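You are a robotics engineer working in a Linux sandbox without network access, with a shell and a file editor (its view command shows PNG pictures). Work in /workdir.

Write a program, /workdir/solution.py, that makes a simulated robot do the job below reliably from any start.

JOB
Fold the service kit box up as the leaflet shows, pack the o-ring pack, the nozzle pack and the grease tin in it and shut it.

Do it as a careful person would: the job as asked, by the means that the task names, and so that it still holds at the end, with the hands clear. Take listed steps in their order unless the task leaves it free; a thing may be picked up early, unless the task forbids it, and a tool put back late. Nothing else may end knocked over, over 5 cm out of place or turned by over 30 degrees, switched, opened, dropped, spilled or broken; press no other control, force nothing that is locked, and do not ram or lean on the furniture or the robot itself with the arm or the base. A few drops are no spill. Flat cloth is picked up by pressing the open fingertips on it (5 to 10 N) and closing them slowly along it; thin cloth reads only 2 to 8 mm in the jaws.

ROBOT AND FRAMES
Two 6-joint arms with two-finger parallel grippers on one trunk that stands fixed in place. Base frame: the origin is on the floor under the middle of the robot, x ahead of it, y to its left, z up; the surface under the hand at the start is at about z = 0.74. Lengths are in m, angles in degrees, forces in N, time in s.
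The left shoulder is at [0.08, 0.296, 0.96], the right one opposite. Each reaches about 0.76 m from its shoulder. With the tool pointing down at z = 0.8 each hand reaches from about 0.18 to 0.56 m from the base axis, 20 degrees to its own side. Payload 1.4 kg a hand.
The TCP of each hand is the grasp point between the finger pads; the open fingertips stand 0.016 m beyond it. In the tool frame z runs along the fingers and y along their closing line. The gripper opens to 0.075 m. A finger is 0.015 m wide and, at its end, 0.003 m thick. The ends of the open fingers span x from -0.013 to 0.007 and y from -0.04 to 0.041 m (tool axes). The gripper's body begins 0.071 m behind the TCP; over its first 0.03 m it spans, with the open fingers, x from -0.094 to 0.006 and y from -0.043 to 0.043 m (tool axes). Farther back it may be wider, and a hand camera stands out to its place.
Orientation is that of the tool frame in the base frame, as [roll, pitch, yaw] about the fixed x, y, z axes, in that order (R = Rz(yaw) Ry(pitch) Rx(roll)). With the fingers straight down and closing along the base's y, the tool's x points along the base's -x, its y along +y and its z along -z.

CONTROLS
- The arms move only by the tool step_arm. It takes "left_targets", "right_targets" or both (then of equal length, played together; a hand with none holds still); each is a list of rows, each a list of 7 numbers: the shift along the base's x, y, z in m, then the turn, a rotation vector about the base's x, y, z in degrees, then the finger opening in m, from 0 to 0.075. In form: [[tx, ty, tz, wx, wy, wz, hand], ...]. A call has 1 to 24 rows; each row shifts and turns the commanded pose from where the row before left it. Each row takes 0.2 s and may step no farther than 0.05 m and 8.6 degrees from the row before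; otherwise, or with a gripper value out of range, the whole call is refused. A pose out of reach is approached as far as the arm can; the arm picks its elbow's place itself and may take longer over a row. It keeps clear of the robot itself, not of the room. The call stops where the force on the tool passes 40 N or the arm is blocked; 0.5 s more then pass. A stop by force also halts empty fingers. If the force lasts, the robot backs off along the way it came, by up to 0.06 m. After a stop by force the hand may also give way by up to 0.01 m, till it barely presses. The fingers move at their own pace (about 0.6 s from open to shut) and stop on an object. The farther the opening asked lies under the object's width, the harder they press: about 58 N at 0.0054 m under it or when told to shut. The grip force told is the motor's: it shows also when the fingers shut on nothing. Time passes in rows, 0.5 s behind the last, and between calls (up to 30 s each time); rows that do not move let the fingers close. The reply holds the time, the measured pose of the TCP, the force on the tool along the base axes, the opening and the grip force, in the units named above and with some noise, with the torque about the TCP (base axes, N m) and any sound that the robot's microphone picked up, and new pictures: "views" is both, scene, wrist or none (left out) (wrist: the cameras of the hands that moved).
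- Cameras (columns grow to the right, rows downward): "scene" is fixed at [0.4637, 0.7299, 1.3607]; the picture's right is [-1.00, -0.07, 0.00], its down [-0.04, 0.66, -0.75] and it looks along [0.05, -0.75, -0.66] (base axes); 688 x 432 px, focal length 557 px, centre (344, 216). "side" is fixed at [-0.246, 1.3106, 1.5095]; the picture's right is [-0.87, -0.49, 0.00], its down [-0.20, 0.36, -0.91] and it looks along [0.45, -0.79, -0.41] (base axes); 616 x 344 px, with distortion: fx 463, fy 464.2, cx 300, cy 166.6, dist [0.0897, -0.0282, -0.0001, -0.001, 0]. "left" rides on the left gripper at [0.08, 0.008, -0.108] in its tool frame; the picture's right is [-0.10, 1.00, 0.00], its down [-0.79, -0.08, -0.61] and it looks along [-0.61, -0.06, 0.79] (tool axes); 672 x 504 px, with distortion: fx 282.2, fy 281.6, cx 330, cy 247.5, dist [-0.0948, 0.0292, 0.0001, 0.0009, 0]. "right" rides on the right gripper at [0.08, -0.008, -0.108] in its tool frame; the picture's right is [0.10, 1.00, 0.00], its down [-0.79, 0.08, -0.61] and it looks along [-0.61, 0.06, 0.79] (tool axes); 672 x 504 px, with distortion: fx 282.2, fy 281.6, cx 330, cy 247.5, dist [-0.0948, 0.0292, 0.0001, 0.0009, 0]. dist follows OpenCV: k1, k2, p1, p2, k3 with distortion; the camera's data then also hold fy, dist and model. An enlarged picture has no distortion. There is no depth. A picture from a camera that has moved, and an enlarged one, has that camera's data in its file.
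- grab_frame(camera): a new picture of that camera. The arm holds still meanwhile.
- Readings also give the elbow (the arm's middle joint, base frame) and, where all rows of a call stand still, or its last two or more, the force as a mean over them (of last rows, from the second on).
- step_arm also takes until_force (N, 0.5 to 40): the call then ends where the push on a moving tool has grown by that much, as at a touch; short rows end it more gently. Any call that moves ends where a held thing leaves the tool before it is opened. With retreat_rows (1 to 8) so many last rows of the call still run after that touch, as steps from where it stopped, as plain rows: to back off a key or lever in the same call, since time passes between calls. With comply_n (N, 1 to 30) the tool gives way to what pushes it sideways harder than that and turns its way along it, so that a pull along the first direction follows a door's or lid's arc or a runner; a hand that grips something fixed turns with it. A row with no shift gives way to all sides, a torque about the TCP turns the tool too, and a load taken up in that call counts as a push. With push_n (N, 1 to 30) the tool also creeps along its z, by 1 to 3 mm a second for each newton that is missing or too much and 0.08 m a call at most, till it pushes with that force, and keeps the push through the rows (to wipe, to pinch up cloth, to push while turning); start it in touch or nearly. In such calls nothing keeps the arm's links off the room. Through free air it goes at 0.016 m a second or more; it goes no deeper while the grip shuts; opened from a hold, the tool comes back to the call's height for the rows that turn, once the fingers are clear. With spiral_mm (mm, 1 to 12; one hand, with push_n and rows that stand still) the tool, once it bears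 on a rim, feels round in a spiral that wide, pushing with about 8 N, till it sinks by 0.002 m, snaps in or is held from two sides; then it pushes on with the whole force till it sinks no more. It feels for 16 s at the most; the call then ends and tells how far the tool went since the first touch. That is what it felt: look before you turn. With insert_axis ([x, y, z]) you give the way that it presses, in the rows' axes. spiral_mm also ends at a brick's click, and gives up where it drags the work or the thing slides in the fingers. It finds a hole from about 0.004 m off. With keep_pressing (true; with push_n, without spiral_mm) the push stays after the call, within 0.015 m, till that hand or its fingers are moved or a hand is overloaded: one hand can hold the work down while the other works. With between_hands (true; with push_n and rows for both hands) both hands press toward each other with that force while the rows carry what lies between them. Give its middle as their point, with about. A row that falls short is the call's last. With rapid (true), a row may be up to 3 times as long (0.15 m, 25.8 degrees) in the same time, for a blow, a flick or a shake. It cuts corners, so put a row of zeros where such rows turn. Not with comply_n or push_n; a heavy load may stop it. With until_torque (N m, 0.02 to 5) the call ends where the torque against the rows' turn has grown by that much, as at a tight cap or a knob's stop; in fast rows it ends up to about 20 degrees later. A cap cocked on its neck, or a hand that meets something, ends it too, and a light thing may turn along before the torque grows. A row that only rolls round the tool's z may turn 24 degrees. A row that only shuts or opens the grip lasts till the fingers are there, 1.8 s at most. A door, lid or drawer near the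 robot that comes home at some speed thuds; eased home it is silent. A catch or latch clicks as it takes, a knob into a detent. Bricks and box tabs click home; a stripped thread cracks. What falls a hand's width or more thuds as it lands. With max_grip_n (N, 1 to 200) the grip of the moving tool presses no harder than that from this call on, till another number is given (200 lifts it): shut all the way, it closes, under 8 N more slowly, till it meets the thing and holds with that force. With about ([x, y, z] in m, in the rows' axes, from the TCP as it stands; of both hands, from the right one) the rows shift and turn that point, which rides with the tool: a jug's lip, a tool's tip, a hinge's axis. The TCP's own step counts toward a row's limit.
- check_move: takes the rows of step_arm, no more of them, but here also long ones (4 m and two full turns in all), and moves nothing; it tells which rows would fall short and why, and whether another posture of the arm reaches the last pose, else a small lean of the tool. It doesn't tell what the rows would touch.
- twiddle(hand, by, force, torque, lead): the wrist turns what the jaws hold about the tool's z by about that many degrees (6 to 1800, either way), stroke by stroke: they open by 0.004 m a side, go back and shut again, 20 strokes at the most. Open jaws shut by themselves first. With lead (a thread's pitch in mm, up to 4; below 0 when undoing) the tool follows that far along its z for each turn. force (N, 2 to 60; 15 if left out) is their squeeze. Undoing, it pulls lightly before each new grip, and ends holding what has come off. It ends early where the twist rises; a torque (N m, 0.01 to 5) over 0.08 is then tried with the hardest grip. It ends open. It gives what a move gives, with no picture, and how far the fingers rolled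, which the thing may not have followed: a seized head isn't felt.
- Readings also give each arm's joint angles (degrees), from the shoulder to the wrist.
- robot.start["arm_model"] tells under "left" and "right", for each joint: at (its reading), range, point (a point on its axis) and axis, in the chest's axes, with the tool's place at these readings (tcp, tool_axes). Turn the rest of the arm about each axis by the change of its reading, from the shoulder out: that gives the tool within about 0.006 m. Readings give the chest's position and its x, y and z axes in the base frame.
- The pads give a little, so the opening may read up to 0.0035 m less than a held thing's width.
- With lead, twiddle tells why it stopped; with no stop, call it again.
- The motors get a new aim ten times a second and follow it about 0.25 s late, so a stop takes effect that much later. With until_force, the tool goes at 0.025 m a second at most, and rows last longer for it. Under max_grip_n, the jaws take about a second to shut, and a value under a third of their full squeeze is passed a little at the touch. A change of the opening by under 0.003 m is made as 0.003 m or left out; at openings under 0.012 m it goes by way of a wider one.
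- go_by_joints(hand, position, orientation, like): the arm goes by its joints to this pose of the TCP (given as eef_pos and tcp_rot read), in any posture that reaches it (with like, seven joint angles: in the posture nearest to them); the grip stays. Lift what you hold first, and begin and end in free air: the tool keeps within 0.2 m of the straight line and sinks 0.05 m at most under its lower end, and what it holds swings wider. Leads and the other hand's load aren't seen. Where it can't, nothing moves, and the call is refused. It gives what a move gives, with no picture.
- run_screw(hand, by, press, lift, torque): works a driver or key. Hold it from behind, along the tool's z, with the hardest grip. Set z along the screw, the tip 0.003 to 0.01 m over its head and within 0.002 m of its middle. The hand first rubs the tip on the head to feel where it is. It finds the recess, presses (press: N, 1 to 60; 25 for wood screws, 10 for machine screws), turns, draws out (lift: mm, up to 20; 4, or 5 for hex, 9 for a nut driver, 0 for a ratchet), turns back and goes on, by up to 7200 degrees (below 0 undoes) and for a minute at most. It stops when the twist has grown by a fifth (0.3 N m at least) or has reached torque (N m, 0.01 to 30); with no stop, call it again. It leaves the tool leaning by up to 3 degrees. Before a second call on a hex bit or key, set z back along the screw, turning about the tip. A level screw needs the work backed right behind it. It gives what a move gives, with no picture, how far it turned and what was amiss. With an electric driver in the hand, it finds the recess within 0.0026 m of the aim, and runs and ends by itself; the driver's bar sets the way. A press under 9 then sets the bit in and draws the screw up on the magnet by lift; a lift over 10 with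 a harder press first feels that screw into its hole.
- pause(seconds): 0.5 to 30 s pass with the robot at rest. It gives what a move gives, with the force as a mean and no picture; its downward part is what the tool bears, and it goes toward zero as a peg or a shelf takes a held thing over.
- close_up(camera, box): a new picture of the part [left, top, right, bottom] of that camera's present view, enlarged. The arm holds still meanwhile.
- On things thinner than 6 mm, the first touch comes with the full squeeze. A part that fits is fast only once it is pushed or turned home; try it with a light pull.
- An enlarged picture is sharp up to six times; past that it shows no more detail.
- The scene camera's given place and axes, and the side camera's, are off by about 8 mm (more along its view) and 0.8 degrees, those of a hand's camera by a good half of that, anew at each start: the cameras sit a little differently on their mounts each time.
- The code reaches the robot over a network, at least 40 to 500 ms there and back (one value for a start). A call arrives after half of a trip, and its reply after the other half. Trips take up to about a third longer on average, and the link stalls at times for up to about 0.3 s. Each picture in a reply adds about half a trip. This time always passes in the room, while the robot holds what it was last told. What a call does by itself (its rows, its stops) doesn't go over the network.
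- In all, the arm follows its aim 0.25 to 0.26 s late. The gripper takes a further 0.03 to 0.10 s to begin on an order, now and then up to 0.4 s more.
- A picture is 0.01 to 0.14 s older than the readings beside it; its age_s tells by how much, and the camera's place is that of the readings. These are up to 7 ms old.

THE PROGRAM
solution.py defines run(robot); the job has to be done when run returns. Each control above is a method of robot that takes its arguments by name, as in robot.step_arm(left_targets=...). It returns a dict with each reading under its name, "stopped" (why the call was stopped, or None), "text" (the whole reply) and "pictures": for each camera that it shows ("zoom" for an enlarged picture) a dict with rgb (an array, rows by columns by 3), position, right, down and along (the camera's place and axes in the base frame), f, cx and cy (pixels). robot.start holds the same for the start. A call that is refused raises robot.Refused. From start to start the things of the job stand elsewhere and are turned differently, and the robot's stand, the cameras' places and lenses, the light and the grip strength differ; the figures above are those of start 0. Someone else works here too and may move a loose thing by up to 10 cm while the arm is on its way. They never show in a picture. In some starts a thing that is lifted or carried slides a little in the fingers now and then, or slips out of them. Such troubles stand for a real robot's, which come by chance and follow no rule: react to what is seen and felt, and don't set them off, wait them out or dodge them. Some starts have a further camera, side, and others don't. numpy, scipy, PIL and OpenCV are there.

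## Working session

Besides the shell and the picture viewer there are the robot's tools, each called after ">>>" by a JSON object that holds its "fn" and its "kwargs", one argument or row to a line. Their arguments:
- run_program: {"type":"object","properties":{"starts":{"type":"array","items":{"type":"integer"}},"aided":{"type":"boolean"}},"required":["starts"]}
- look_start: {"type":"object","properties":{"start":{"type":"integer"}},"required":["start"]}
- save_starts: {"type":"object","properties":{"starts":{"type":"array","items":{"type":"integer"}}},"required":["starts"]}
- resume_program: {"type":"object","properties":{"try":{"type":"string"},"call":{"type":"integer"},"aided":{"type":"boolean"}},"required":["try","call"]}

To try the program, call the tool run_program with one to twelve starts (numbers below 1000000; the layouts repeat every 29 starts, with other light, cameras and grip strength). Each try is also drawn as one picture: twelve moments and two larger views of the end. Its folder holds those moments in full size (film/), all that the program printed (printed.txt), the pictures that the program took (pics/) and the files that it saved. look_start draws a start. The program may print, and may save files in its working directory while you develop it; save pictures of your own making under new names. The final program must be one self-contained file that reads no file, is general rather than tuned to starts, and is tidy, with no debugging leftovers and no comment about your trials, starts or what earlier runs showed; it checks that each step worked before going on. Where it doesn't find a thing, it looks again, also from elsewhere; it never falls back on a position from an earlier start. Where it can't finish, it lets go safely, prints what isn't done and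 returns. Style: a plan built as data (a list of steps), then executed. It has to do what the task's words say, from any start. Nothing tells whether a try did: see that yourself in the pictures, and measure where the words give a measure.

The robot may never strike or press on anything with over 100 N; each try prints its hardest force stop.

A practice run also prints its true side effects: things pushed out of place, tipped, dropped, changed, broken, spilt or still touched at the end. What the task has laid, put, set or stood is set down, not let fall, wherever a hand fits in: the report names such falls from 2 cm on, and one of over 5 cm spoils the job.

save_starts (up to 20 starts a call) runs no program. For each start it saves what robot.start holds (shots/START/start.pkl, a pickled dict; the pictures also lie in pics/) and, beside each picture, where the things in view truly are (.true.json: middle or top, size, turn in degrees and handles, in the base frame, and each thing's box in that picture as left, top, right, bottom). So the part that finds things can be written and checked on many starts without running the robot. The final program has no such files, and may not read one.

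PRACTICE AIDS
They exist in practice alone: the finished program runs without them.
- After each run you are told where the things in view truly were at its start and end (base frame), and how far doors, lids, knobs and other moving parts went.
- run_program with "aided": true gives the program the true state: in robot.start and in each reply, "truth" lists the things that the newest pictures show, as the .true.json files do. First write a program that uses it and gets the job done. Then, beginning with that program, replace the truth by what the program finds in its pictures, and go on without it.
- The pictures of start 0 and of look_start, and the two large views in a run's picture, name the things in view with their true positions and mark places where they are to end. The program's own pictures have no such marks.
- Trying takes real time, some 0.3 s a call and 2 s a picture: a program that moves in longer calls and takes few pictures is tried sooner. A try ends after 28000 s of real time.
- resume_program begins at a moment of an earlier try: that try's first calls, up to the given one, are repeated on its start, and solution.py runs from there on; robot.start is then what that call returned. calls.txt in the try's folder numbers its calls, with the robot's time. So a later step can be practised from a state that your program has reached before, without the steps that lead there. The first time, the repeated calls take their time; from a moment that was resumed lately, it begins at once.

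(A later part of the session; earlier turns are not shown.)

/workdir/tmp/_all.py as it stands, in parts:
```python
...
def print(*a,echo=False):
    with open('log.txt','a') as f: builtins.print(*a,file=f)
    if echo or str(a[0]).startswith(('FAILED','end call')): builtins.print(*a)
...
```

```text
truly, parts that move: service kit box right front ear turns from 90 (shut) to 0 (open) degrees: -0 at the start, -7.4 to 160.2 on the way, 89.6 at the end; service kit box left side turns from 90 (shut) to 0 (open) degrees: 0 at the start, -0.1 to 139.7 on the way, 89 at the end; service kit box left front ear turns from 90 (shut) to 0 (open) degrees: -0 at the start, -7.3 to 157.6 on the way, 89.6 at the end; service kit box right side turns from 90 (shut) to 0 (open) degrees: 0 at the start, -0.1 to 139.8 on the way, 89.5 at the end; service kit box front wall turns from 90 (shut) to 0 (open) degrees: -0 at the start, -0.1 to 91.2 on the way, 89.4 at the end; service kit box wall top turns from 90 (shut) to 0 (open) degrees: -0 at the start, -0.2 to 110.5 on the way, 86.3 at the end; service kit box inner wall turns from 90 (shut) to 0 (open) degrees: 0 at the start, 0 to 107.2 on the way, 92.8 at the end; service kit box left back ear turns from 90 (shut) to 0 (open) degrees: 0 at the start, -7.6 to 152.4 on the way, 89.5 at the end
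The box is folded, packed and shut.

start 1027: the program ran to its end; ended at 1638 s after 770 calls; force stops 0; side effects: none; picture: runs/128_start1027/film.png
truly, at the start (base frame, m): service kit box middle [0.439, -0.152, 0.741], turned -105.0 degrees; o-ring pack middle [0.258, 0.051, 0.749], turned -33.0 degrees; service kit box inside top [0.44, -0.152, 0.743], turned -105.0 degrees; nozzle pack middle [0.326, -0.313, 0.749], turned -179.0 degrees; grease tin middle [0.541, -0.359, 0.749], turned -15.0 degrees; service kit box inner wall middle [0.3, -0.115, 0.741], turned to 0.0 degrees (shut 90.0, open 0.0); service kit box left front ear middle [0.376, -0.022, 0.741], turned to -0.0 degrees (shut 90.0, open 0.0); service kit box wall top middle [0.325, -0.121, 0.741], turned to -0.0 degrees (shut 90.0, open 0.0); service kit box front wall middle [0.35, -0.128, 0.741], turned to -0.0 degrees (shut 90.0, open 0.0); service kit box left side middle [0.467, -0.046, 0.741], turned to 0.0 degrees (shut 90.0, open 0.0); service kit box right front ear middle [0.319, -0.233, 0.741], turned to -0.0 degrees (shut 90.0, open 0.0); service kit box right side middle [0.41, -0.257, 0.741], turned to 0.0 degrees (shut 90.0, open 0.0); service kit box left back ear middle [0.555, -0.07, 0.741], turned to 0.0 degrees (shut 90.0, open 0.0); service kit box right back ear middle [0.499, -0.281, 0.741], turned to 0.0 degrees (shut 90.0, open 0.0); service kit box back wall middle [0.527, -0.175, 0.741], turned to -0.0 degrees (shut 90.0, open 0.0); adjusting knob middle [0.455, -0.62, 0.853], turned -90.0 degrees
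truly, at the end (base frame, m): service kit box middle [0.355, 0.032, 0.741], turned -179.0 degrees; o-ring pack middle [0.387, 0.052, 0.752], turned -3.0 degrees; service kit box inside top [0.355, 0.03, 0.743], turned -179.0 degrees; nozzle pack middle [0.376, 0.001, 0.752], turned -178.0 degrees; grease tin middle [0.304, 0.028, 0.752], turned 34.0 degrees; service kit box wall top middle [0.354, 0.098, 0.787], turned to 89.5 degrees (shut 90.0, open 0.0); service kit box right front ear middle [0.295, 0.096, 0.764], turned to 89.6 degrees (shut 90.0, open 0.0); service kit box front wall middle [0.354, 0.101, 0.764], turned to 89.3 degrees (shut 90.0, open 0.0); service kit box inner wall middle [0.354, 0.094, 0.764], turned to 89.6 degrees (shut 90.0, open 0.0); folded work t-shirt middle [0.428, 0.503, 0.769], turned -89.0 degrees; service kit box lid flap middle [0.354, 0.091, 0.762], turned to 87.4 degrees (shut 90.0, open 0.0); service kit box left front ear middle [0.412, 0.099, 0.764], turned to 89.6 degrees (shut 90.0, open 0.0); folded work t-shirt middle [0.435, 0.506, 0.749], turned -91.0 degrees; service kit box right back ear middle [0.295, -0.035, 0.764], turned to 89.7 degrees (shut 90.0, open 0.0); service kit box right side middle [0.268, 0.03, 0.764], turned to 89.5 degrees (shut 90.0, open 0.0); service kit box right lid wing middle [0.272, 0.027, 0.766], turned to 87.6 degrees (shut 90.0, open 0.0)
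truly, parts that move: service kit box inner wall turns from 90 (shut) to 0 (open) degrees: 0 at the start, 0 to 107.9 on the way, 89.6 at the end; service kit box left front ear turns from 90 (shut) to 0 (open) degrees: -0 at the start, -7.5 to 160.9 on the way, 89.6 at the end; service kit box wall top turns from 90 (shut) to 0 (open) degrees: -0 at the start, -0.1 to 110.7 on the way, 89.5 at the end; service kit box front wall turns from 90 (shut) to 0 (open) degrees: -0 at the start, -0.1 to 90.8 on the way, 89.3 at the end; service kit box left side turns from 90 (shut) to 0 (open) degrees: 0 at the start, -0.1 to 139.9 on the way, 89.1 at the end; service kit box right front ear turns from 90 (shut) to 0 (open) degrees: -0 at the start, -6.6 to 160.6 on the way, 89.6 at the end; service kit box right side turns from 90 (shut) to 0 (open) degrees: 0 at the start, -0.1 to 139.1 on the way, 89.5 at the end; service kit box left back ear turns from 90 (shut) to 0 (open) degrees: 0 at the start, -7.8 to 151.6 on the way, 89.7 at the end
The box is folded, packed and shut.

start 1028: the program ran to its end; ended at 1630 s after 785 calls; force stops 0; side effects: none; picture: runs/128_start1028/film.png
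truly, at the start (base frame, m): service kit box middle [0.378, -0.095, 0.741], turned -67.0 degrees; o-ring pack middle [0.3, 0.073, 0.749], turned 3.0 degrees; service kit box inside top [0.379, -0.094, 0.743], turned -67.0 degrees; nozzle pack middle [0.654, -0.296, 0.749], turned -116.0 degrees; grease tin middle [0.498, -0.255, 0.749], turned -84.0 degrees; service kit box right front ear middle [0.334, -0.232, 0.741], turned to -0.0 degrees (shut 90.0, open 0.0); service kit box left front ear middle [0.248, -0.032, 0.741], turned to -0.0 degrees (shut 90.0, open 0.0); service kit box left side middle [0.334, 0.006, 0.741], turned to 0.0 degrees (shut 90.0, open 0.0); service kit box wall top middle [0.27, -0.141, 0.741], turned to -0.0 degrees (shut 90.0, open 0.0); service kit box inner wall middle [0.246, -0.151, 0.741], turned to 0.0 degrees (shut 90.0, open 0.0); service kit box front wall middle [0.293, -0.131, 0.741], turned to -0.0 degrees (shut 90.0, open 0.0); service kit box right side middle [0.421, -0.195, 0.741], turned to 0.0 degrees (shut 90.0, open 0.0); service kit box left back ear middle [0.418, 0.042, 0.741], turned to 0.0 degrees (shut 90.0, open 0.0); service kit box back wall middle [0.462, -0.058, 0.741], turned to -0.0 degrees (shut 90.0, open 0.0); service kit box right back ear middle [0.505, -0.158, 0.741], turned to 0.0 degrees (shut 90.0, open 0.0); service kit box left lid wing middle [0.505, 0.068, 0.741], turned to 0.0 degrees (shut 90.0, open 0.0)
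truly, at the end (base frame, m): service kit box middle [0.362, 0.037, 0.741], turned -178.0 degrees; o-ring pack middle [0.396, 0.061, 0.752], turned -4.0 degrees; service kit box inside top [0.362, 0.035, 0.743], turned -178.0 degrees; nozzle pack middle [0.389, 0.009, 0.752], turned -178.0 degrees; grease tin middle [0.315, 0.032, 0.752], turned -149.0 degrees; folded work t-shirt middle [0.429, 0.453, 0.769], turned -89.0 degrees; service kit box wall top middle [0.359, 0.103, 0.787], turned to 86.4 degrees (shut 90.0, open 0.0); service kit box right front ear middle [0.301, 0.1, 0.764], turned to 89.6 degrees (shut 90.0, open 0.0); folded work t-shirt middle [0.436, 0.456, 0.749], turned -91.0 degrees; service kit box front wall middle [0.359, 0.106, 0.764], turned to 89.4 degrees (shut 90.0, open 0.0); service kit box inner wall middle [0.359, 0.099, 0.765], turned to 92.8 degrees (shut 90.0, open 0.0); service kit box lid flap middle [0.359, 0.095, 0.762], turned to 84.6 degrees (shut 90.0, open 0.0); service kit box left front ear middle [0.417, 0.105, 0.764], turned to 89.6 degrees (shut 90.0, open 0.0); service kit box right back ear middle [0.303, -0.032, 0.764], turned to 89.4 degrees (shut 90.0, open 0.0); service kit box right side middle [0.275, 0.033, 0.764], turned to 89.6 degrees (shut 90.0, open 0.0); service kit box right lid wing middle [0.279, 0.029, 0.766], turned to 88.0 degrees (shut 90.0, open 0.0)
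truly, parts that move: service kit box right front ear turns from 90 (shut) to 0 (open) degrees: -0 at the start, -7.1 to 158 on the way, 89.6 at the end; service kit box left front ear turns from 90 (shut) to 0 (open) degrees: -0 at the start, -7.9 to 157.5 on the way, 89.6 at the end; service kit box left side turns from 90 (shut) to 0 (open) degrees: 0 at the start, -0.1 to 140 on the way, 88.9 at the end; service kit box wall top turns from 90 (shut) to 0 (open) degrees: -0 at the start, -0.4 to 110.6 on the way, 86.4 at the end; service kit box inner wall turns from 90 (shut) to 0 (open) degrees: 0 at the start, -0.4 to 110.8 on the way, 92.8 at the end; service kit box front wall turns from 90 (shut) to 0 (open) degrees: -0 at the start, -0.1 to 90.5 on the way, 89.4 at the end; service kit box right side turns from 90 (shut) to 0 (open) degrees: 0 at the start, -0.1 to 139.6 on the way, 89.6 at the end; service kit box left back ear turns from 90 (shut) to 0 (open) degrees: 0 at the start, -8.2 to 149.6 on the way, 89.4 at the end
The box is folded, packed and shut.

start 1029: the program ran to its end; ended at 1549 s after 775 calls; force stops 0; side effects: none; picture: runs/128_start1029/film.png
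truly, at the start (base frame, m): service kit box middle [0.443, -0.069, 0.741], turned -108.0 degrees; o-ring pack middle [0.455, 0.178, 0.749], turned -171.0 degrees; service kit box inside top [0.444, -0.069, 0.743], turned -108.0 degrees; nozzle pack middle [0.57, -0.302, 0.749], turned -116.0 degrees; grease tin middle [0.326, -0.244, 0.749], turned -152.0 degrees; service kit box inner wall middle [0.307, -0.025, 0.741], turned to 0.0 degrees (shut 90.0, open 0.0); service kit box wall top middle [0.331, -0.033, 0.741], turned to -0.0 degrees (shut 90.0, open 0.0); service kit box front wall middle [0.355, -0.041, 0.741], turned to -0.0 degrees (shut 90.0, open 0.0); service kit box left front ear middle [0.387, 0.064, 0.741], turned to -0.0 degrees (shut 90.0, open 0.0); service kit box right side middle [0.409, -0.173, 0.741], turned to 0.0 degrees (shut 90.0, open 0.0); service kit box right front ear middle [0.319, -0.144, 0.741], turned to -0.0 degrees (shut 90.0, open 0.0); service kit box right back ear middle [0.496, -0.201, 0.741], turned to 0.0 degrees (shut 90.0, open 0.0); service kit box left side middle [0.476, 0.035, 0.741], turned to 0.0 degrees (shut 90.0, open 0.0); service kit box right lid wing middle [0.585, -0.219, 0.741], turned to 0.0 degrees (shut 90.0, open 0.0); service kit box back wall middle [0.53, -0.097, 0.741], turned to -0.0 degrees (shut 90.0, open 0.0); service kit box left back ear middle [0.563, 0.007, 0.741], turned to 0.0 degrees (shut 90.0, open 0.0)
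truly, at the end (base frame, m): service kit box middle [0.36, 0.038, 0.741], turned -178.0 degrees; o-ring pack middle [0.39, 0.063, 0.752], turned -179.0 degrees; service kit box inside top [0.36, 0.036, 0.743], turned -178.0 degrees; nozzle pack middle [0.384, 0.009, 0.752], turned -178.0 degrees; grease tin middle [0.314, 0.033, 0.752], turned -149.0 degrees; service kit box wall top middle [0.357, 0.104, 0.787], turned to 85.2 degrees (shut 90.0, open 0.0); service kit box right front ear middle [0.299, 0.101, 0.764], turned to 89.6 degrees (shut 90.0, open 0.0); service kit box front wall middle [0.357, 0.107, 0.764], turned to 89.4 degrees (shut 90.0, open 0.0); folded work t-shirt middle [0.429, 0.503, 0.769], turned -89.0 degrees; service kit box inner wall middle [0.358, 0.1, 0.765], turned to 93.8 degrees (shut 90.0, open 0.0); service kit box lid flap middle [0.358, 0.096, 0.762], turned to 85.8 degrees (shut 90.0, open 0.0); folded work t-shirt middle [0.436, 0.506, 0.749], turned -91.0 degrees; service kit box left front ear middle [0.415, 0.106, 0.764], turned to 89.6 degrees (shut 90.0, open 0.0); service kit box right back ear middle [0.301, -0.03, 0.764], turned to 89.5 degrees (shut 90.0, open 0.0); service kit box right side middle [0.273, 0.035, 0.764], turned to 89.5 degrees (shut 90.0, open 0.0); service kit box right lid wing middle [0.277, 0.031, 0.767], turned to 87.7 degrees (shut 90.0, open 0.0)
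truly, parts that move: service kit box inner wall turns from 90 (shut) to 0 (open) degrees: 0 at the start, 0 to 108.3 on the way, 93.8 at the end; service kit box wall top turns from 90 (shut) to 0 (open) degrees: -0 at the start, -0.5 to 104.2 on the way, 85.2 at the end; service kit box front wall turns from 90 (shut) to 0 (open) degrees: -0 at the start, -0.1 to 90.6 on the way, 89.4 at the end; service kit box left front ear turns from 90 (shut) to 0 (open) degrees: -0 at the start, -6.4 to 158.8 on the way, 89.6 at the end; service kit box right side turns from 90 (shut) to 0 (open) degrees: 0 at the start, -0.1 to 139.2 on the way, 89.5 at the end; service kit box right front ear turns from 90 (shut) to 0 (open) degrees: -0 at the start, -6.7 to 154.2 on the way, 89.6 at the end; service kit box right back ear turns from 90 (shut) to 0 (open) degrees: 0 at the start, -6.8 to 152.9 on the way, 89.5 at the end; service kit box left side turns from 90 (shut) to 0 (open) degrees: 0 at the start, -0.1 to 139 on the way, 89 at the end
The box is folded, packed and shut.

start 1030: the program ran to its end; ended at 1568 s after 809 calls; force stops 0; side effects: none; picture: runs/128_start1030/film.png
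truly, at the start (base frame, m): service kit box middle [0.45, -0.092, 0.741], turned -108.0 degrees; o-ring pack middle [0.484, 0.179, 0.749], turned -97.0 degrees; service kit box inside top [0.451, -0.092, 0.743], turned -108.0 degrees; nozzle pack middle [0.546, -0.371, 0.749], turned -138.0 degrees; grease tin middle [0.373, -0.279, 0.749], turned 40.0 degrees; service kit box right front ear middle [0.326, -0.166, 0.741], turned to -0.0 degrees (shut 90.0, open 0.0); service kit box right side middle [0.415, -0.196, 0.741], turned to 0.0 degrees (shut 90.0, open 0.0); service kit box inner wall middle [0.314, -0.047, 0.741], turned to -0.0 degrees (shut 90.0, open 0.0); service kit box left front ear middle [0.394, 0.041, 0.741], turned to -0.0 degrees (shut 90.0, open 0.0); service kit box wall top middle [0.338, -0.055, 0.741], turned to -0.0 degrees (shut 90.0, open 0.0); service kit box front wall middle [0.362, -0.063, 0.741], turned to -0.0 degrees (shut 90.0, open 0.0); service kit box right back ear middle [0.502, -0.224, 0.741], turned to 0.0 degrees (shut 90.0, open 0.0); service kit box left side middle [0.484, 0.012, 0.741], turned to 0.0 degrees (shut 90.0, open 0.0); service kit box back wall middle [0.537, -0.121, 0.741], turned to -0.0 degrees (shut 90.0, open 0.0); service kit box right lid wing middle [0.59, -0.243, 0.741], turned to 0.0 degrees (shut 90.0, open 0.0); service kit box lid middle [0.619, -0.148, 0.741], turned to -0.0 degrees (shut 90.0, open 0.0)
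truly, at the end (base frame, m): service kit box middle [0.364, 0.028, 0.741], turned 179.0 degrees; o-ring pack middle [0.388, 0.056, 0.752], turned 179.0 degrees; service kit box inside top [0.364, 0.027, 0.743], turned 179.0 degrees; nozzle pack middle [0.388, -0.001, 0.752], turned 180.0 degrees; grease tin middle [0.319, 0.028, 0.752], turned 38.0 degrees; service kit box wall top middle [0.364, 0.094, 0.787], turned to 90.5 degrees (shut 90.0, open 0.0); service kit box right front ear middle [0.306, 0.095, 0.764], turned to 89.6 degrees (shut 90.0, open 0.0); service kit box front wall middle [0.364, 0.098, 0.764], turned to 89.3 degrees (shut 90.0, open 0.0); service kit box inner wall middle [0.364, 0.091, 0.764], turned to 88.6 degrees (shut 90.0, open 0.0); service kit box lid flap middle [0.364, 0.087, 0.762], turned to 87.4 degrees (shut 90.0, open 0.0); service kit box left front ear middle [0.422, 0.094, 0.764], turned to 89.6 degrees (shut 90.0, open 0.0); service kit box right side middle [0.277, 0.029, 0.764], turned to 89.4 degrees (shut 90.0, open 0.0); service kit box right lid wing middle [0.281, 0.026, 0.766], turned to 87.7 degrees (shut 90.0, open 0.0); service kit box right back ear middle [0.302, -0.037, 0.764], turned to 89.6 degrees (shut 90.0, open 0.0); service kit box lid middle [0.364, 0.023, 0.783], turned to 92.8 degrees (shut 90.0, open 0.0); service kit box back wall middle [0.363, -0.041, 0.764], turned to 90.1 degrees (shut 90.0, open 0.0)
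truly, parts that move: service kit box right front ear turns from 90 (shut) to 0 (open) degrees: -0 at the start, -6.3 to 156.5 on the way, 89.6 at the end; service kit box right side turns from 90 (shut) to 0 (open) degrees: 0 at the start, -0.1 to 138.9 on the way, 89.4 at the end; service kit box inner wall turns from 90 (shut) to 0 (open) degrees: -0 at the start, -0.1 to 107.8 on the way, 88.6 at the end; service kit box left front ear turns from 90 (shut) to 0 (open) degrees: -0 at the start, -6.9 to 154.5 on the way, 89.6 at the end; service kit box wall top turns from 90 (shut) to 0 (open) degrees: -0 at the start, -0.4 to 110.4 on the way, 90.5 at the end; service kit box front wall turns from 90 (shut) to 0 (open) degrees: -0 at the start, -0.5 to 90.6 on the way, 89.3 at the end; service kit box right back ear turns from 90 (shut) to 0 (open) degrees: 0 at the start, -6.5 to 150 on the way, 89.6 at the end; service kit box left side turns from 90 (shut) to 0 (open) degrees: 0 at the start, -0.1 to 139.6 on the way, 89.2 at the end
Trouble while trying to lock the front wall: stopped in row 2 (left hand): the held thing left the tool; the commanded pose is now the measured one
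The box is folded, packed and shut.

start 1031: the program ran to its end; ended at 1574 s after 816 calls; force stops 0; side effects: none; picture: runs/128_start1031/film.png
truly, at the start (base frame, m): service kit box middle [0.456, -0.035, 0.741], turned -66.0 degrees; o-ring pack middle [0.359, 0.193, 0.749], turned 9.0 degrees; service kit box inside top [0.457, -0.035, 0.743], turned -66.0 degrees; nozzle pack middle [0.393, -0.253, 0.749], turned 35.0 degrees; grease tin middle [0.518, -0.24, 0.749], turned 90.0 degrees; service kit box left front ear middle [0.326, 0.026, 0.741], turned to -0.0 degrees (shut 90.0, open 0.0); service kit box left side middle [0.412, 0.064, 0.741], turned to 0.0 degrees (shut 90.0, open 0.0); service kit box front wall middle [0.372, -0.073, 0.741], turned to -0.0 degrees (shut 90.0, open 0.0); service kit box wall top middle [0.348, -0.083, 0.741], turned to -0.0 degrees (shut 90.0, open 0.0); service kit box inner wall middle [0.325, -0.093, 0.741], turned to 0.0 degrees (shut 90.0, open 0.0); service kit box left back ear middle [0.495, 0.101, 0.741], turned to 0.0 degrees (shut 90.0, open 0.0); service kit box right front ear middle [0.414, -0.173, 0.741], turned to -0.0 degrees (shut 90.0, open 0.0); service kit box back wall middle [0.54, 0.002, 0.741], turned to -0.0 degrees (shut 90.0, open 0.0); service kit box right side middle [0.5, -0.135, 0.741], turned to 0.0 degrees (shut 90.0, open 0.0); service kit box left lid wing middle [0.581, 0.128, 0.741], turned to 0.0 degrees (shut 90.0, open 0.0); service kit box lid middle [0.619, 0.037, 0.741], turned to -0.0 degrees (shut 90.0, open 0.0)
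truly, at the end (base frame, m): service kit box middle [0.363, 0.033, 0.741], turned -178.0 degrees; o-ring pack middle [0.395, 0.058, 0.752], turned 2.0 degrees; service kit box inside top [0.364, 0.031, 0.743], turned -178.0 degrees; nozzle pack middle [0.389, 0.004, 0.752], turned 3.0 degrees; grease tin middle [0.317, 0.028, 0.752], turned 75.0 degrees; service kit box wall top middle [0.362, 0.099, 0.787], turned to 84.1 degrees (shut 90.0, open 0.0); service kit box right front ear middle [0.303, 0.097, 0.764], turned to 89.6 degrees (shut 90.0, open 0.0); service kit box front wall middle [0.361, 0.102, 0.764], turned to 89.4 degrees (shut 90.0, open 0.0); service kit box inner wall middle [0.362, 0.095, 0.765], turned to 95.0 degrees (shut 90.0, open 0.0); folded work t-shirt middle [0.429, 0.503, 0.769], turned -89.0 degrees; service kit box lid flap middle [0.362, 0.091, 0.763], turned to 85.2 degrees (shut 90.0, open 0.0); folded work t-shirt middle [0.436, 0.506, 0.749], turned -91.0 degrees; service kit box left front ear middle [0.42, 0.1, 0.764], turned to 89.6 degrees (shut 90.0, open 0.0); service kit box right side middle [0.277, 0.03, 0.764], turned to 89.6 degrees (shut 90.0, open 0.0); service kit box right lid wing middle [0.281, 0.026, 0.767], turned to 87.7 degrees (shut 90.0, open 0.0); service kit box right back ear middle [0.304, -0.034, 0.764], turned to 90.5 degrees (shut 90.0, open 0.0)
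truly, parts that move: service kit box left front ear turns from 90 (shut) to 0 (open) degrees: -0 at the start, -7.7 to 156.5 on the way, 89.6 at the end; service kit box left side turns from 90 (shut) to 0 (open) degrees: 0 at the start, -0.1 to 139.9 on the way, 89 at the end; service kit box front wall turns from 90 (shut) to 0 (open) degrees: -0 at the start, -0 to 90.7 on the way, 89.4 at the end; service kit box wall top turns from 90 (shut) to 0 (open) degrees: -0 at the start, -1 to 98.5 on the way, 84.1 at the end; service kit box inner wall turns from 90 (shut) to 0 (open) degrees: 0 at the start, -0.6 to 110.6 on the way, 95 at the end; service kit box left back ear turns from 90 (shut) to 0 (open) degrees: 0 at the start, -8 to 152.4 on the way, 90.4 at the end; service kit box right front ear turns from 90 (shut) to 0 (open) degrees: -0 at the start, -6.6 to 156.2 on the way, 89.6 at the end; service kit box back wall turns from 90 (shut) to 0 (open) degrees: -0 at the start, -0.8 to 90.7 on the way, 88 at the end
The box is folded, packed and shut.

start 1032: the program ran to its end; ended at 1483 s after 768 calls; force stops 0; side effects: none; picture: runs/128_start1032/film.png
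truly, at the start (base frame, m): service kit box middle [0.289, 0.004, 0.741], turned -76.0 degrees; o-ring pack middle [0.425, 0.3, 0.749], turned -10.0 degrees; service kit box inside top [0.29, 0.004, 0.743], turned -76.0 degrees; nozzle pack middle [0.481, -0.155, 0.749], turned 37.0 degrees; grease tin middle [0.331, -0.24, 0.749], turned -154.0 degrees; service kit box right side middle [0.314, -0.102, 0.741], turned to 0.0 degrees (shut 90.0, open 0.0); service kit box left side middle [0.263, 0.11, 0.741], turned to 0.0 degrees (shut 90.0, open 0.0); service kit box left back ear middle [0.352, 0.131, 0.741], turned to 0.0 degrees (shut 90.0, open 0.0); service kit box right front ear middle [0.223, -0.124, 0.741], turned to -0.0 degrees (shut 90.0, open 0.0); service kit box right back ear middle [0.403, -0.081, 0.741], turned to 0.0 degrees (shut 90.0, open 0.0); service kit box back wall middle [0.378, 0.026, 0.741], turned to -0.0 degrees (shut 90.0, open 0.0); service kit box left lid wing middle [0.441, 0.143, 0.741], turned to 0.0 degrees (shut 90.0, open 0.0); service kit box left front ear middle [0.171, 0.088, 0.741], turned to -0.0 degrees (shut 90.0, open 0.0); service kit box front wall middle [0.199, -0.018, 0.741], turned to -0.0 degrees (shut 90.0, open 0.0); service kit box wall top middle [0.174, -0.024, 0.741], turned to -0.0 degrees (shut 90.0, open 0.0); service kit box lid middle [0.462, 0.046, 0.741], turned to -0.0 degrees (shut 90.0, open 0.0)
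truly, at the end (base frame, m): service kit box middle [0.356, 0.035, 0.741], turned -179.0 degrees; o-ring pack middle [0.385, 0.059, 0.752], turned 1.0 degrees; service kit box inside top [0.356, 0.033, 0.743], turned -179.0 degrees; nozzle pack middle [0.387, 0.006, 0.752], turned 1.0 degrees; grease tin middle [0.311, 0.036, 0.752], turned -153.0 degrees; adjusting knob middle [0.405, -0.52, 0.853], turned -90.0 degrees; service kit box wall top middle [0.355, 0.101, 0.787], turned to 84.7 degrees (shut 90.0, open 0.0); service kit box right front ear middle [0.297, 0.1, 0.764], turned to 89.6 degrees (shut 90.0, open 0.0); service kit box front wall middle [0.355, 0.104, 0.764], turned to 89.4 degrees (shut 90.0, open 0.0); service kit box inner wall middle [0.355, 0.097, 0.765], turned to 94.3 degrees (shut 90.0, open 0.0); service kit box lid flap middle [0.355, 0.093, 0.764], turned to 85.0 degrees (shut 90.0, open 0.0); service kit box left front ear middle [0.413, 0.102, 0.764], turned to 89.6 degrees (shut 90.0, open 0.0); service kit box right back ear middle [0.296, -0.032, 0.764], turned to 89.4 degrees (shut 90.0, open 0.0); service kit box right side middle [0.27, 0.033, 0.764], turned to 89.6 degrees (shut 90.0, open 0.0); service kit box right lid wing middle [0.274, 0.029, 0.767], turned to 87.9 degrees (shut 90.0, open 0.0); service kit box back wall middle [0.358, -0.035, 0.764], turned to 87.3 degrees (shut 90.0, open 0.0)
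truly, parts that move: service kit box right side turns from 90 (shut) to 0 (open) degrees: 0 at the start, -0.1 to 140.1 on the way, 89.6 at the end; service kit box left side turns from 90 (shut) to 0 (open) degrees: 0 at the start, 0 to 140.1 on the way, 88.9 at the end; service kit box left back ear turns from 90 (shut) to 0 (open) degrees: 0 at the start, -8.3 to 150.7 on the way, 89.4 at the end; service kit box right front ear turns from 90 (shut) to 0 (open) degrees: -0 at the start, -8 to 153.7 on the way, 89.6 at the end; service kit box right back ear turns from 90 (shut) to 0 (open) degrees: 0 at the start, -8.3 to 150.3 on the way, 89.4 at the end; service kit box back wall turns from 90 (shut) to 0 (open) degrees: -0 at the start, -0.8 to 90.6 on the way, 87.3 at the end; service kit box left lid wing turns from 90 (shut) to 0 (open) degrees: 0 at the start, 0 to 147.4 on the way, 87.9 at the end; service kit box left front ear turns from 90 (shut) to 0 (open) degrees: -0 at the start, -8 to 157.4 on the way, 89.6 at the end
The box is folded, packed and shut.

start 1033: the program ran to its end; ended at 1923 s after 862 calls; force stops 0; side effects: none; picture: runs/128_start1033/film.png
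truly, at the start (base frame, m): service kit box middle [0.361, 0.07, 0.741], turned -77.0 degrees; o-ring pack middle [0.482, 0.291, 0.749], turned -39.0 degrees; service kit box inside top [0.362, 0.07, 0.743], turned -77.0 degrees; nozzle pack middle [0.555, -0.155, 0.749], turned 150.0 degrees; grease tin middle [0.392, -0.17, 0.749], turned 76.0 degrees; service kit box right front ear middle [0.293, -0.058, 0.741], turned to -0.0 degrees (shut 90.0, open 0.0); service kit box right side middle [0.385, -0.037, 0.741], turned to 0.0 degrees (shut 90.0, open 0.0); service kit box left side middle [0.337, 0.176, 0.741], turned to 0.0 degrees (shut 90.0, open 0.0); service kit box left front ear middle [0.245, 0.155, 0.741], turned to -0.0 degrees (shut 90.0, open 0.0); service kit box right back ear middle [0.474, -0.016, 0.741], turned to 0.0 degrees (shut 90.0, open 0.0); service kit box left back ear middle [0.426, 0.196, 0.741], turned to 0.0 degrees (shut 90.0, open 0.0); service kit box front wall middle [0.271, 0.049, 0.741], turned to -0.0 degrees (shut 90.0, open 0.0); service kit box wall top middle [0.246, 0.044, 0.741], turned to -0.0 degrees (shut 90.0, open 0.0); service kit box inner wall middle [0.221, 0.038, 0.741], turned to 0.0 degrees (shut 90.0, open 0.0); service kit box back wall middle [0.45, 0.09, 0.741], turned to -0.0 degrees (shut 90.0, open 0.0); service kit box left lid wing middle [0.515, 0.206, 0.741], turned to 0.0 degrees (shut 90.0, open 0.0)
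truly, at the end (base frame, m): service kit box middle [0.375, 0.028, 0.741], turned -179.0 degrees; o-ring pack middle [0.403, 0.054, 0.752], turned 1.0 degrees; service kit box inside top [0.375, 0.026, 0.743], turned -179.0 degrees; nozzle pack middle [0.404, -0.001, 0.752], turned -179.0 degrees; grease tin middle [0.328, 0.023, 0.752], turned 78.0 degrees; adjusting knob middle [0.455, -0.52, 0.853], turned -90.0 degrees; service kit box wall top middle [0.374, 0.094, 0.787], turned to 88.8 degrees (shut 90.0, open 0.0); service kit box right front ear middle [0.316, 0.093, 0.764], turned to 89.6 degrees (shut 90.0, open 0.0); service kit box front wall middle [0.374, 0.097, 0.764], turned to 89.3 degrees (shut 90.0, open 0.0); service kit box inner wall middle [0.375, 0.09, 0.765], turned to 90.3 degrees (shut 90.0, open 0.0); service kit box lid flap middle [0.375, 0.087, 0.762], turned to 86.9 degrees (shut 90.0, open 0.0); service kit box left front ear middle [0.433, 0.095, 0.764], turned to 89.6 degrees (shut 90.0, open 0.0); service kit box right back ear middle [0.315, -0.039, 0.764], turned to 89.5 degrees (shut 90.0, open 0.0); service kit box right side middle [0.289, 0.027, 0.764], turned to 89.5 degrees (shut 90.0, open 0.0); service kit box right lid wing middle [0.293, 0.024, 0.766], turned to 88.0 degrees (shut 90.0, open 0.0); service kit box back wall middle [0.376, -0.041, 0.764], turned to 89.8 degrees (shut 90.0, open 0.0)
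truly, parts that move: service kit box right front ear turns from 90 (shut) to 0 (open) degrees: -0 at the start, -7.1 to 154.6 on the way, 89.6 at the end; service kit box right side turns from 90 (shut) to 0 (open) degrees: 0 at the start, -0.1 to 139.6 on the way, 89.5 at the end; service kit box left side turns from 90 (shut) to 0 (open) degrees: 0 at the start, -0.1 to 139.3 on the way, 89.1 at the end; service kit box left front ear turns from 90 (shut) to 0 (open) degrees: -0 at the start, -6.7 to 157.3 on the way, 89.6 at the end; service kit box right back ear turns from 90 (shut) to 0 (open) degrees: 0 at the start, -7.4 to 153.6 on the way, 89.5 at the end; service kit box left back ear turns from 90 (shut) to 0 (open) degrees: 0 at the start, -6.8 to 151.9 on the way, 89.5 at the end; service kit box front wall turns from 90 (shut) to 0 (open) degrees: -0 at the start, -0 to 90.6 on the way, 89.3 at the end; service kit box wall top turns from 90 (shut) to 0 (open) degrees: -0 at the start, -0.2 to 109.1 on the way, 88.8 at the end
The box is folded, packed and shut.

start 1034: the program ran to its end; ended at 1503 s after 754 calls; force stops 0; side effects: none; picture: runs/128_start1034/film.png
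truly, at the start (base frame, m): service kit box middle [0.373, 0.097, 0.741], turned -68.0 degrees; o-ring pack middle [0.27, 0.281, 0.749], turned -128.0 degrees; service kit box inside top [0.374, 0.098, 0.743], turned -68.0 degrees; nozzle pack middle [0.214, -0.137, 0.749], turned -104.0 degrees; grease tin middle [0.437, -0.19, 0.749], turned 46.0 degrees; service kit box right front ear middle [0.326, -0.039, 0.741], turned to -0.0 degrees (shut 90.0, open 0.0); service kit box right side middle [0.413, -0.004, 0.741], turned to 0.0 degrees (shut 90.0, open 0.0); service kit box left side middle [0.332, 0.199, 0.741], turned to 0.0 degrees (shut 90.0, open 0.0); service kit box left front ear middle [0.244, 0.163, 0.741], turned to -0.0 degrees (shut 90.0, open 0.0); service kit box inner wall middle [0.24, 0.044, 0.741], turned to 0.0 degrees (shut 90.0, open 0.0); service kit box wall top middle [0.263, 0.054, 0.741], turned to -0.0 degrees (shut 90.0, open 0.0); service kit box front wall middle [0.287, 0.063, 0.741], turned to -0.0 degrees (shut 90.0, open 0.0); service kit box left back ear middle [0.417, 0.232, 0.741], turned to 0.0 degrees (shut 90.0, open 0.0); service kit box back wall middle [0.458, 0.132, 0.741], turned to -0.0 degrees (shut 90.0, open 0.0); service kit box right back ear middle [0.498, 0.03, 0.741], turned to 0.0 degrees (shut 90.0, open 0.0); service kit box left lid wing middle [0.504, 0.257, 0.741], turned to 0.0 degrees (shut 90.0, open 0.0)
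truly, at the end (base frame, m): service kit box middle [0.36, 0.02, 0.741], turned 179.0 degrees; o-ring pack middle [0.384, 0.046, 0.752], turned 179.0 degrees; service kit box inside top [0.36, 0.019, 0.743], turned 179.0 degrees; nozzle pack middle [0.388, -0.007, 0.752], turned 179.0 degrees; grease tin middle [0.313, 0.019, 0.752], turned 48.0 degrees; adjusting knob middle [0.405, -0.52, 0.853], turned -90.0 degrees; service kit box wall top middle [0.361, 0.086, 0.787], turned to 86.3 degrees (shut 90.0, open 0.0); service kit box right front ear middle [0.303, 0.087, 0.764], turned to 89.6 degrees (shut 90.0, open 0.0); service kit box front wall middle [0.361, 0.09, 0.764], turned to 89.4 degrees (shut 90.0, open 0.0); service kit box inner wall middle [0.361, 0.082, 0.765], turned to 92.8 degrees (shut 90.0, open 0.0); service kit box lid flap middle [0.361, 0.079, 0.762], turned to 87.5 degrees (shut 90.0, open 0.0); service kit box left front ear middle [0.419, 0.085, 0.764], turned to 89.6 degrees (shut 90.0, open 0.0); service kit box right back ear middle [0.298, -0.045, 0.764], turned to 89.7 degrees (shut 90.0, open 0.0); service kit box right side middle [0.273, 0.021, 0.764], turned to 89.4 degrees (shut 90.0, open 0.0); service kit box right lid wing middle [0.277, 0.018, 0.766], turned to 88.1 degrees (shut 90.0, open 0.0); service kit box lid middle [0.36, 0.015, 0.783], turned to 92.7 degrees (shut 90.0, open 0.0)
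truly, parts that move: service kit box right front ear turns from 90 (shut) to 0 (open) degrees: -0 at the start, -6.7 to 158.1 on the way, 89.6 at the end; service kit box right side turns from 90 (shut) to 0 (open) degrees: 0 at the start, -0.1 to 139.4 on the way, 89.4 at the end; service kit box left side turns from 90 (shut) to 0 (open) degrees: 0 at the start, -0.1 to 140 on the way, 89 at the end; service kit box left front ear turns from 90 (shut) to 0 (open) degrees: -0 at the start, -7.9 to 154 on the way, 89.6 at the end; service kit box inner wall turns from 90 (shut) to 0 (open) degrees: 0 at the start, 0 to 111.4 on the way, 92.8 at the end; service kit box wall top turns from 90 (shut) to 0 (open) degrees: -0 at the start, -0 to 110.8 on the way, 86.3 at the end; service kit box front wall turns from 90 (shut) to 0 (open) degrees: -0 at the start, -0.1 to 90.7 on the way, 89.4 at the end; service kit box left back ear turns from 90 (shut) to 0 (open) degrees: 0 at the start, -8.2 to 150.7 on the way, 89.7 at the end
The box is folded, packed and shut.

start 1035: the program ran to its end; ended at 1669 s after 770 calls; force stops 0; side effects: none; picture: runs/128_start1035/film.png
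truly, at the start (base frame, m): service kit box middle [0.434, -0.012, 0.741], turned -97.0 degrees; o-ring pack middle [0.373, 0.281, 0.749], turned 22.0 degrees; service kit box inside top [0.436, -0.012, 0.743], turned -97.0 degrees; nozzle pack middle [0.27, -0.226, 0.749], turned -7.0 degrees; grease tin middle [0.395, -0.269, 0.749], turned 94.0 degrees; service kit box left front ear middle [0.354, 0.108, 0.741], turned to -0.0 degrees (shut 90.0, open 0.0); service kit box wall top middle [0.317, 0.002, 0.741], turned to -0.0 degrees (shut 90.0, open 0.0); service kit box inner wall middle [0.292, 0.006, 0.741], turned to 0.0 degrees (shut 90.0, open 0.0); service kit box front wall middle [0.343, -0.001, 0.741], turned to -0.0 degrees (shut 90.0, open 0.0); service kit box left side middle [0.448, 0.096, 0.741], turned to 0.0 degrees (shut 90.0, open 0.0); service kit box right side middle [0.421, -0.12, 0.741], turned to 0.0 degrees (shut 90.0, open 0.0); service kit box right front ear middle [0.327, -0.109, 0.741], turned to -0.0 degrees (shut 90.0, open 0.0); service kit box right back ear middle [0.511, -0.131, 0.741], turned to 0.0 degrees (shut 90.0, open 0.0); adjusting knob middle [0.455, -0.52, 0.853], turned -90.0 degrees; service kit box left back ear middle [0.538, 0.085, 0.741], turned to 0.0 degrees (shut 90.0, open 0.0); service kit box back wall middle [0.525, -0.023, 0.741], turned to -0.0 degrees (shut 90.0, open 0.0)
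truly, at the end (base frame, m): service kit box middle [0.372, 0.031, 0.741], turned -178.0 degrees; o-ring pack middle [0.405, 0.056, 0.752], turned 0.0 degrees; service kit box inside top [0.372, 0.029, 0.743], turned -178.0 degrees; nozzle pack middle [0.396, 0.003, 0.752], turned 3.0 degrees; grease tin middle [0.324, 0.029, 0.752], turned 98.0 degrees; adjusting knob middle [0.455, -0.52, 0.853], turned -90.0 degrees; service kit box wall top middle [0.37, 0.097, 0.787], turned to 90.3 degrees (shut 90.0, open 0.0); service kit box right front ear middle [0.312, 0.095, 0.764], turned to 89.6 degrees (shut 90.0, open 0.0); service kit box front wall middle [0.37, 0.1, 0.764], turned to 89.3 degrees (shut 90.0, open 0.0); service kit box inner wall middle [0.37, 0.093, 0.764], turned to 88.8 degrees (shut 90.0, open 0.0); service kit box lid flap middle [0.37, 0.09, 0.762], turned to 87.2 degrees (shut 90.0, open 0.0); service kit box left front ear middle [0.428, 0.099, 0.764], turned to 89.6 degrees (shut 90.0, open 0.0); service kit box right back ear middle [0.313, -0.037, 0.764], turned to 89.6 degrees (shut 90.0, open 0.0); service kit box right side middle [0.286, 0.028, 0.764], turned to 89.5 degrees (shut 90.0, open 0.0); service kit box right lid wing middle [0.29, 0.025, 0.766], turned to 87.8 degrees (shut 90.0, open 0.0); service kit box lid middle [0.372, 0.026, 0.783], turned to 92.9 degrees (shut 90.0, open 0.0)
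truly, parts that move: service kit box left front ear turns from 90 (shut) to 0 (open) degrees: -0 at the start, -6.7 to 153 on the way, 89.6 at the end; service kit box wall top turns from 90 (shut) to 0 (open) degrees: -0 at the start, -0.4 to 109.6 on the way, 90.3 at the end; service kit box inner wall turns from 90 (shut) to 0 (open) degrees: 0 at the start, 0 to 107.9 on the way, 88.8 at the end; service kit box front wall turns from 90 (shut) to 0 (open) degrees: -0 at the start, -0.1 to 90.6 on the way, 89.3 at the end; service kit box left side turns from 90 (shut) to 0 (open) degrees: 0 at the start, 0 to 139.5 on the way, 89.2 at the end; service kit box right side turns from 90 (shut) to 0 (open) degrees: 0 at the start, -0.1 to 139.1 on the way, 89.5 at the end; service kit box right front ear turns from 90 (shut) to 0 (open) degrees: -0 at the start, -6.6 to 158 on the way, 89.6 at the end; service kit box right back ear turns from 90 (shut) to 0 (open) degrees: 0 at the start, -6.8 to 154.5 on the way, 89.6 at the end
Trouble while trying to lift the left side: stopped in row 9 (right hand): the held thing left the tool; the commanded pose is now the measured one
The box is folded, packed and shut.
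```

```bash
cd /workdir; ls runs/128_start1025/film; python - <<'E'
import cv2,glob,numpy as np
ims=[]
for s in range(1024,1036):
    fs=sorted(glob.glob(f'runs/128_start{s}/film/*.png')+glob.glob(f'runs/128_start{s}/film/*.jpg'))
    im=cv2.imread(fs[-1]); 
    if s==1024: print(fs[-3:],im.shape)
    h,w=im.shape[:2]
    im=cv2.resize(im,(480,int(480*h/w)),interpolation=cv2.INTER_AREA)
    cv2.putText(im,str(s),(5,22),0,.7,(0,0,255),2); ims.append(im)
cv2.imwrite('tmp/ends128.png',np.vstack([np.hstack(ims[i:i+4]) for i in (0,4,8)]))
E
cmp solution.py tmp/final_v3.py && echo same
```

```text
00_0s.png
01_47s.png
02_96s.png
03_141s.png
04_226s.png
05_353s.png
06_573s.png
07_749s.png
08_925s.png
09_1084s.png
10_1345s.png
11_1632s.png
['runs/128_start1024/film/09_1217s.png', 'runs/128_start1024/film/10_1498s.png', 'runs/128_start1024/film/11_1782s.png'] (400, 640, 3)
same
```

View /workdir/tmp/ends128.png

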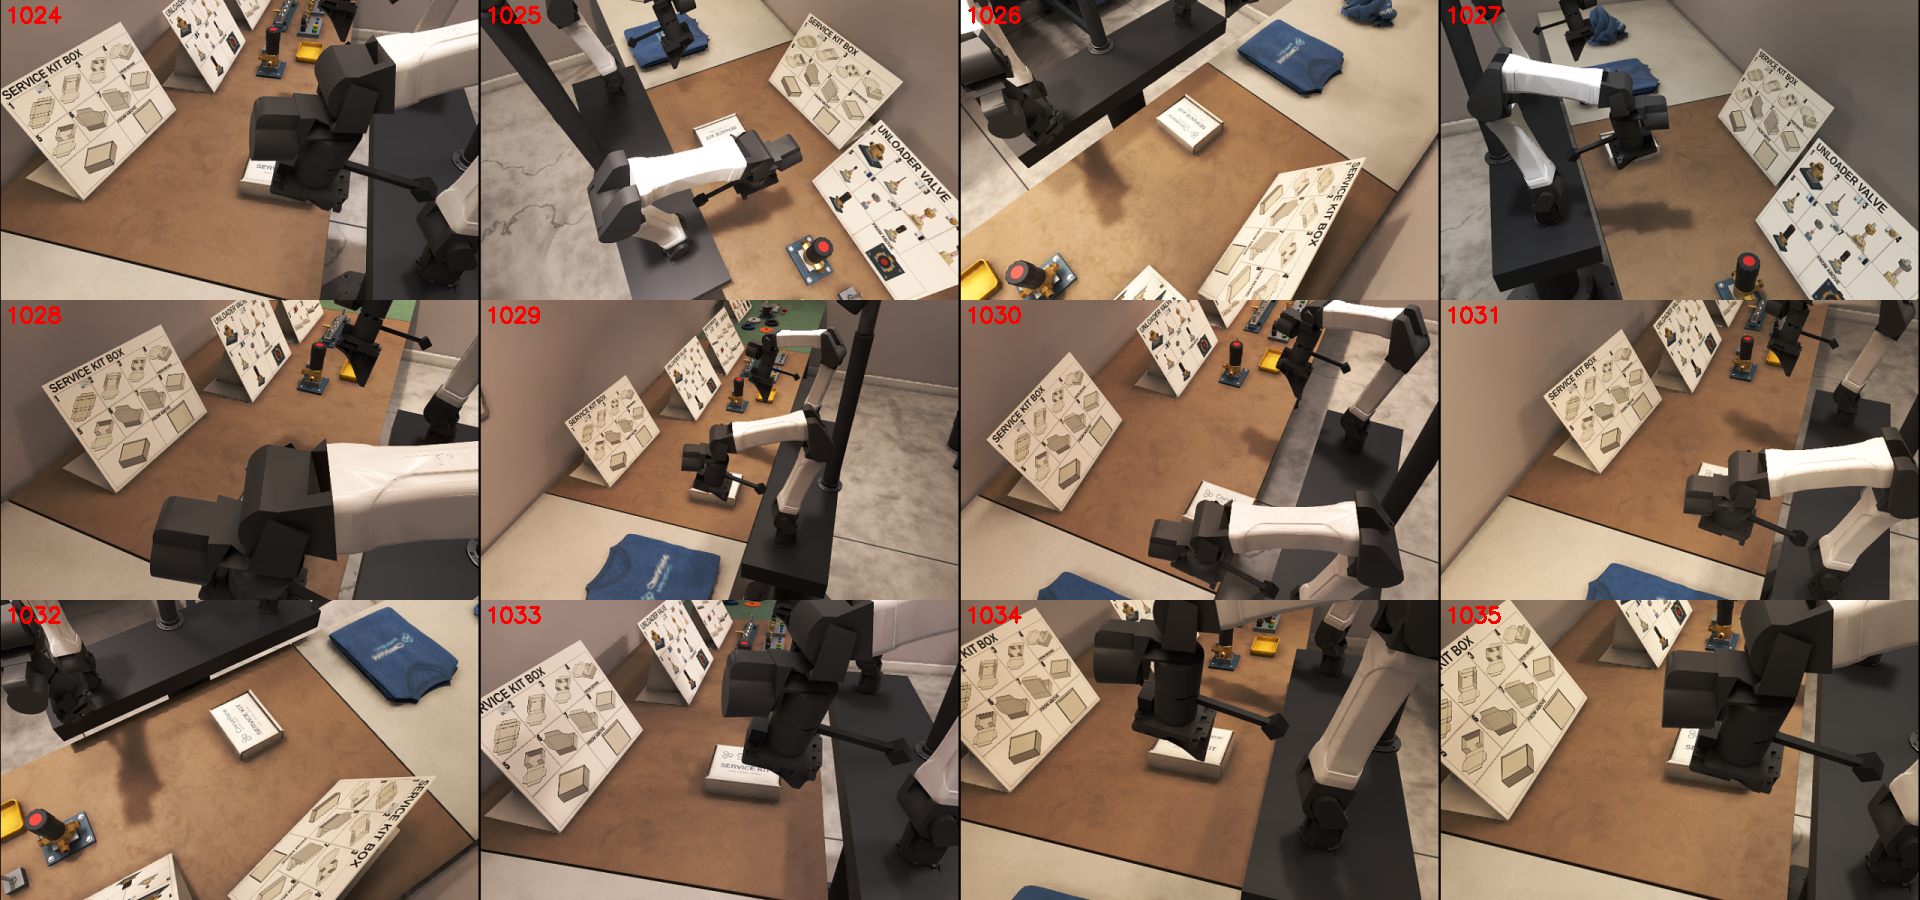

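View /workdir/runs/128_start1025/film.png

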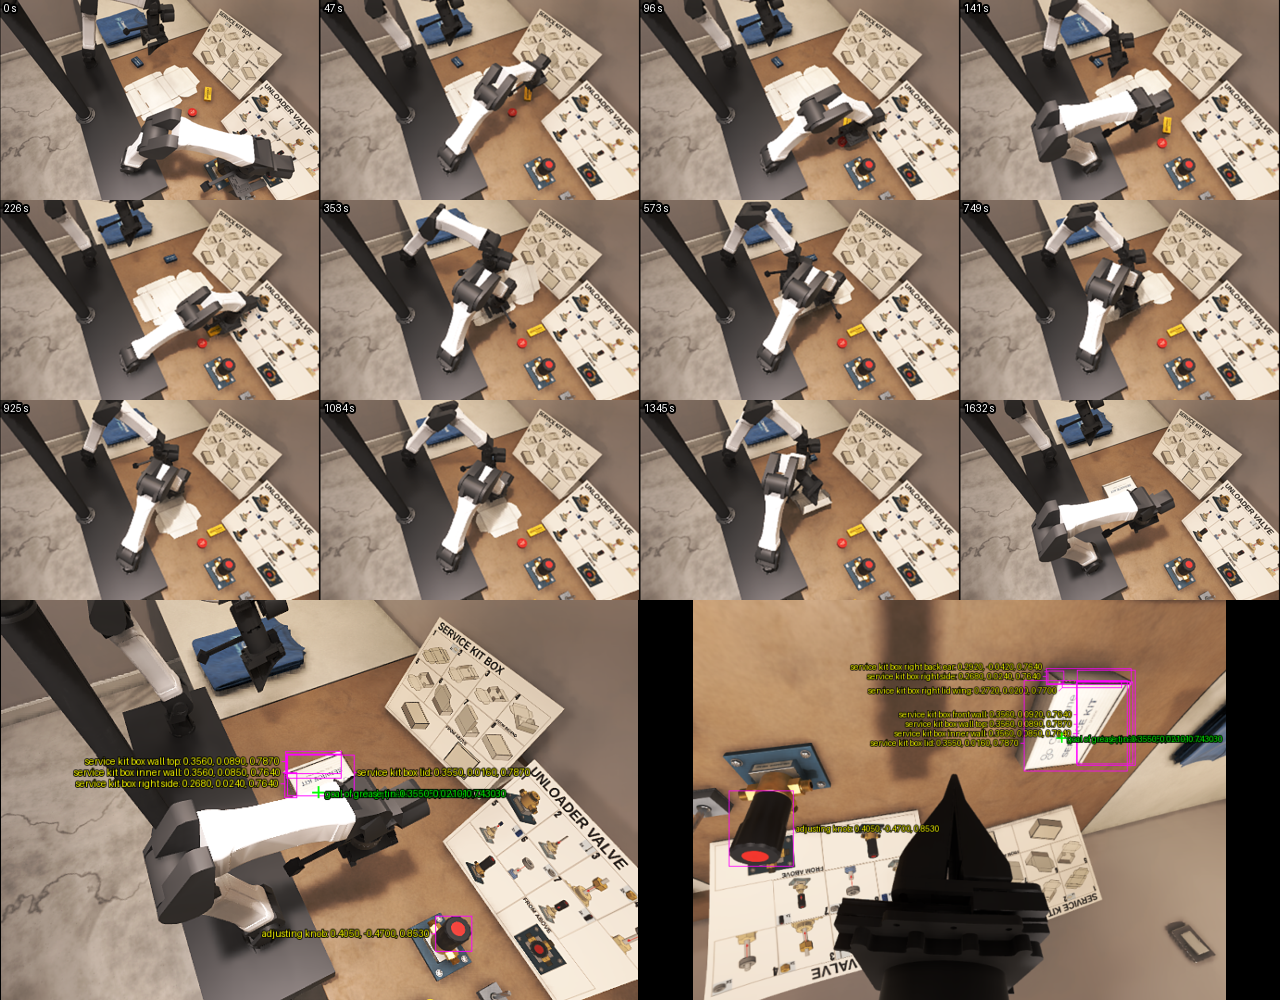

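```bash
cd /workdir; python - <<'E'
import cv2,glob,numpy as np
ims=[]
for s in range(1024,1036):
    fs=sorted(glob.glob(f'runs/128_start{s}/pics/*.png'),key=lambda f:int(f.split('/')[-1].split('_')[0]))
    im=cv2.imread(fs[-1])
    im=cv2.resize(im,(440,330),interpolation=cv2.INTER_AREA)
    cv2.putText(im,str(s),(5,22),0,.7,(0,0,255),2); ims.append(im)
cv2.imwrite('tmp/ends128b.png',np.vstack([np.hstack(ims[i:i+4]) for i in (0,4,8)]))
E
grep -h Trouble runs/128_start*/printed.txt; grep -n "^ *#" solution.py | cut -c1-150 | head -70
```

```text
Trouble while trying to pack the nozzle pack: the nozzle pack is not held properly
Trouble while trying to lock the front wall: stopped in row 2 (left hand): the held thing left the tool; the commanded pose is now the measured one
Trouble while trying to lift the left side: stopped in row 9 (right hand): the held thing left the tool; the commanded pose is now the measured one
139:# ---------------------------------------------------------------- the card
140:# Box frame: origin on the table under the middle of the floor, x from the front wall to the
141:# lid, y to the left, z up. Outlines are those of the flat blank, in mm.
216:# ---------------------------------------------------------------- seeing the card
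273:# ---------------------------------------------------------------- moving the arms
554:# ---------------------------------------------------------------- the shape of the arms
613:# ---------------------------------------------------------------- fitting the card to pictures
822:# ---------------------------------------------------------------- calibration
891:# ---------------------------------------------------------------- looking
903:# Colours are judged by the logarithms of red, green and blue over those of the table.
1112:# ---------------------------------------------------------------- folding
1203:    # The sides. A flap that lies flat gives a finger no way under it. So it is pinned, and the
1204:    # rest of the blank is tilted about its crease, after which it stands up a little.
1318:    # The ears. A fresh crease is stiffer than the side's folded one, so it is first bent in the
1319:    # grip; then the ear is swept round and pinched toward the side.
1370:    # The front, with the box turned so that it lies to the left.
1467:    # The lid, which lies to the right.
1661:# ---------------------------------------------------------------- handling the things
1663:# Poses of the left hand's fingertips for calibration: place (mm), roll, pitch and yaw.
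1668:# The blank's place for folding; where the card and the hands sweep low over the table, and from
1669:# where nothing can be fetched once the lid stands up (mm).
1676:# The blank's middle in the box frame, and where that has to be for the blank to be turned round.
1680:# Pairs of places on the blank (mm) that give two fingertips a good lever to turn it by.
1708:    # Looking and calibrating.
1797:    # Moving things.
2010:# ---------------------------------------------------------------- the plan
2012:# creases: those that the step bends, with the angles to look for them at; None if there is nothing to look at.
2013:# needs: steps whose results have to hold before this one is tried.
```

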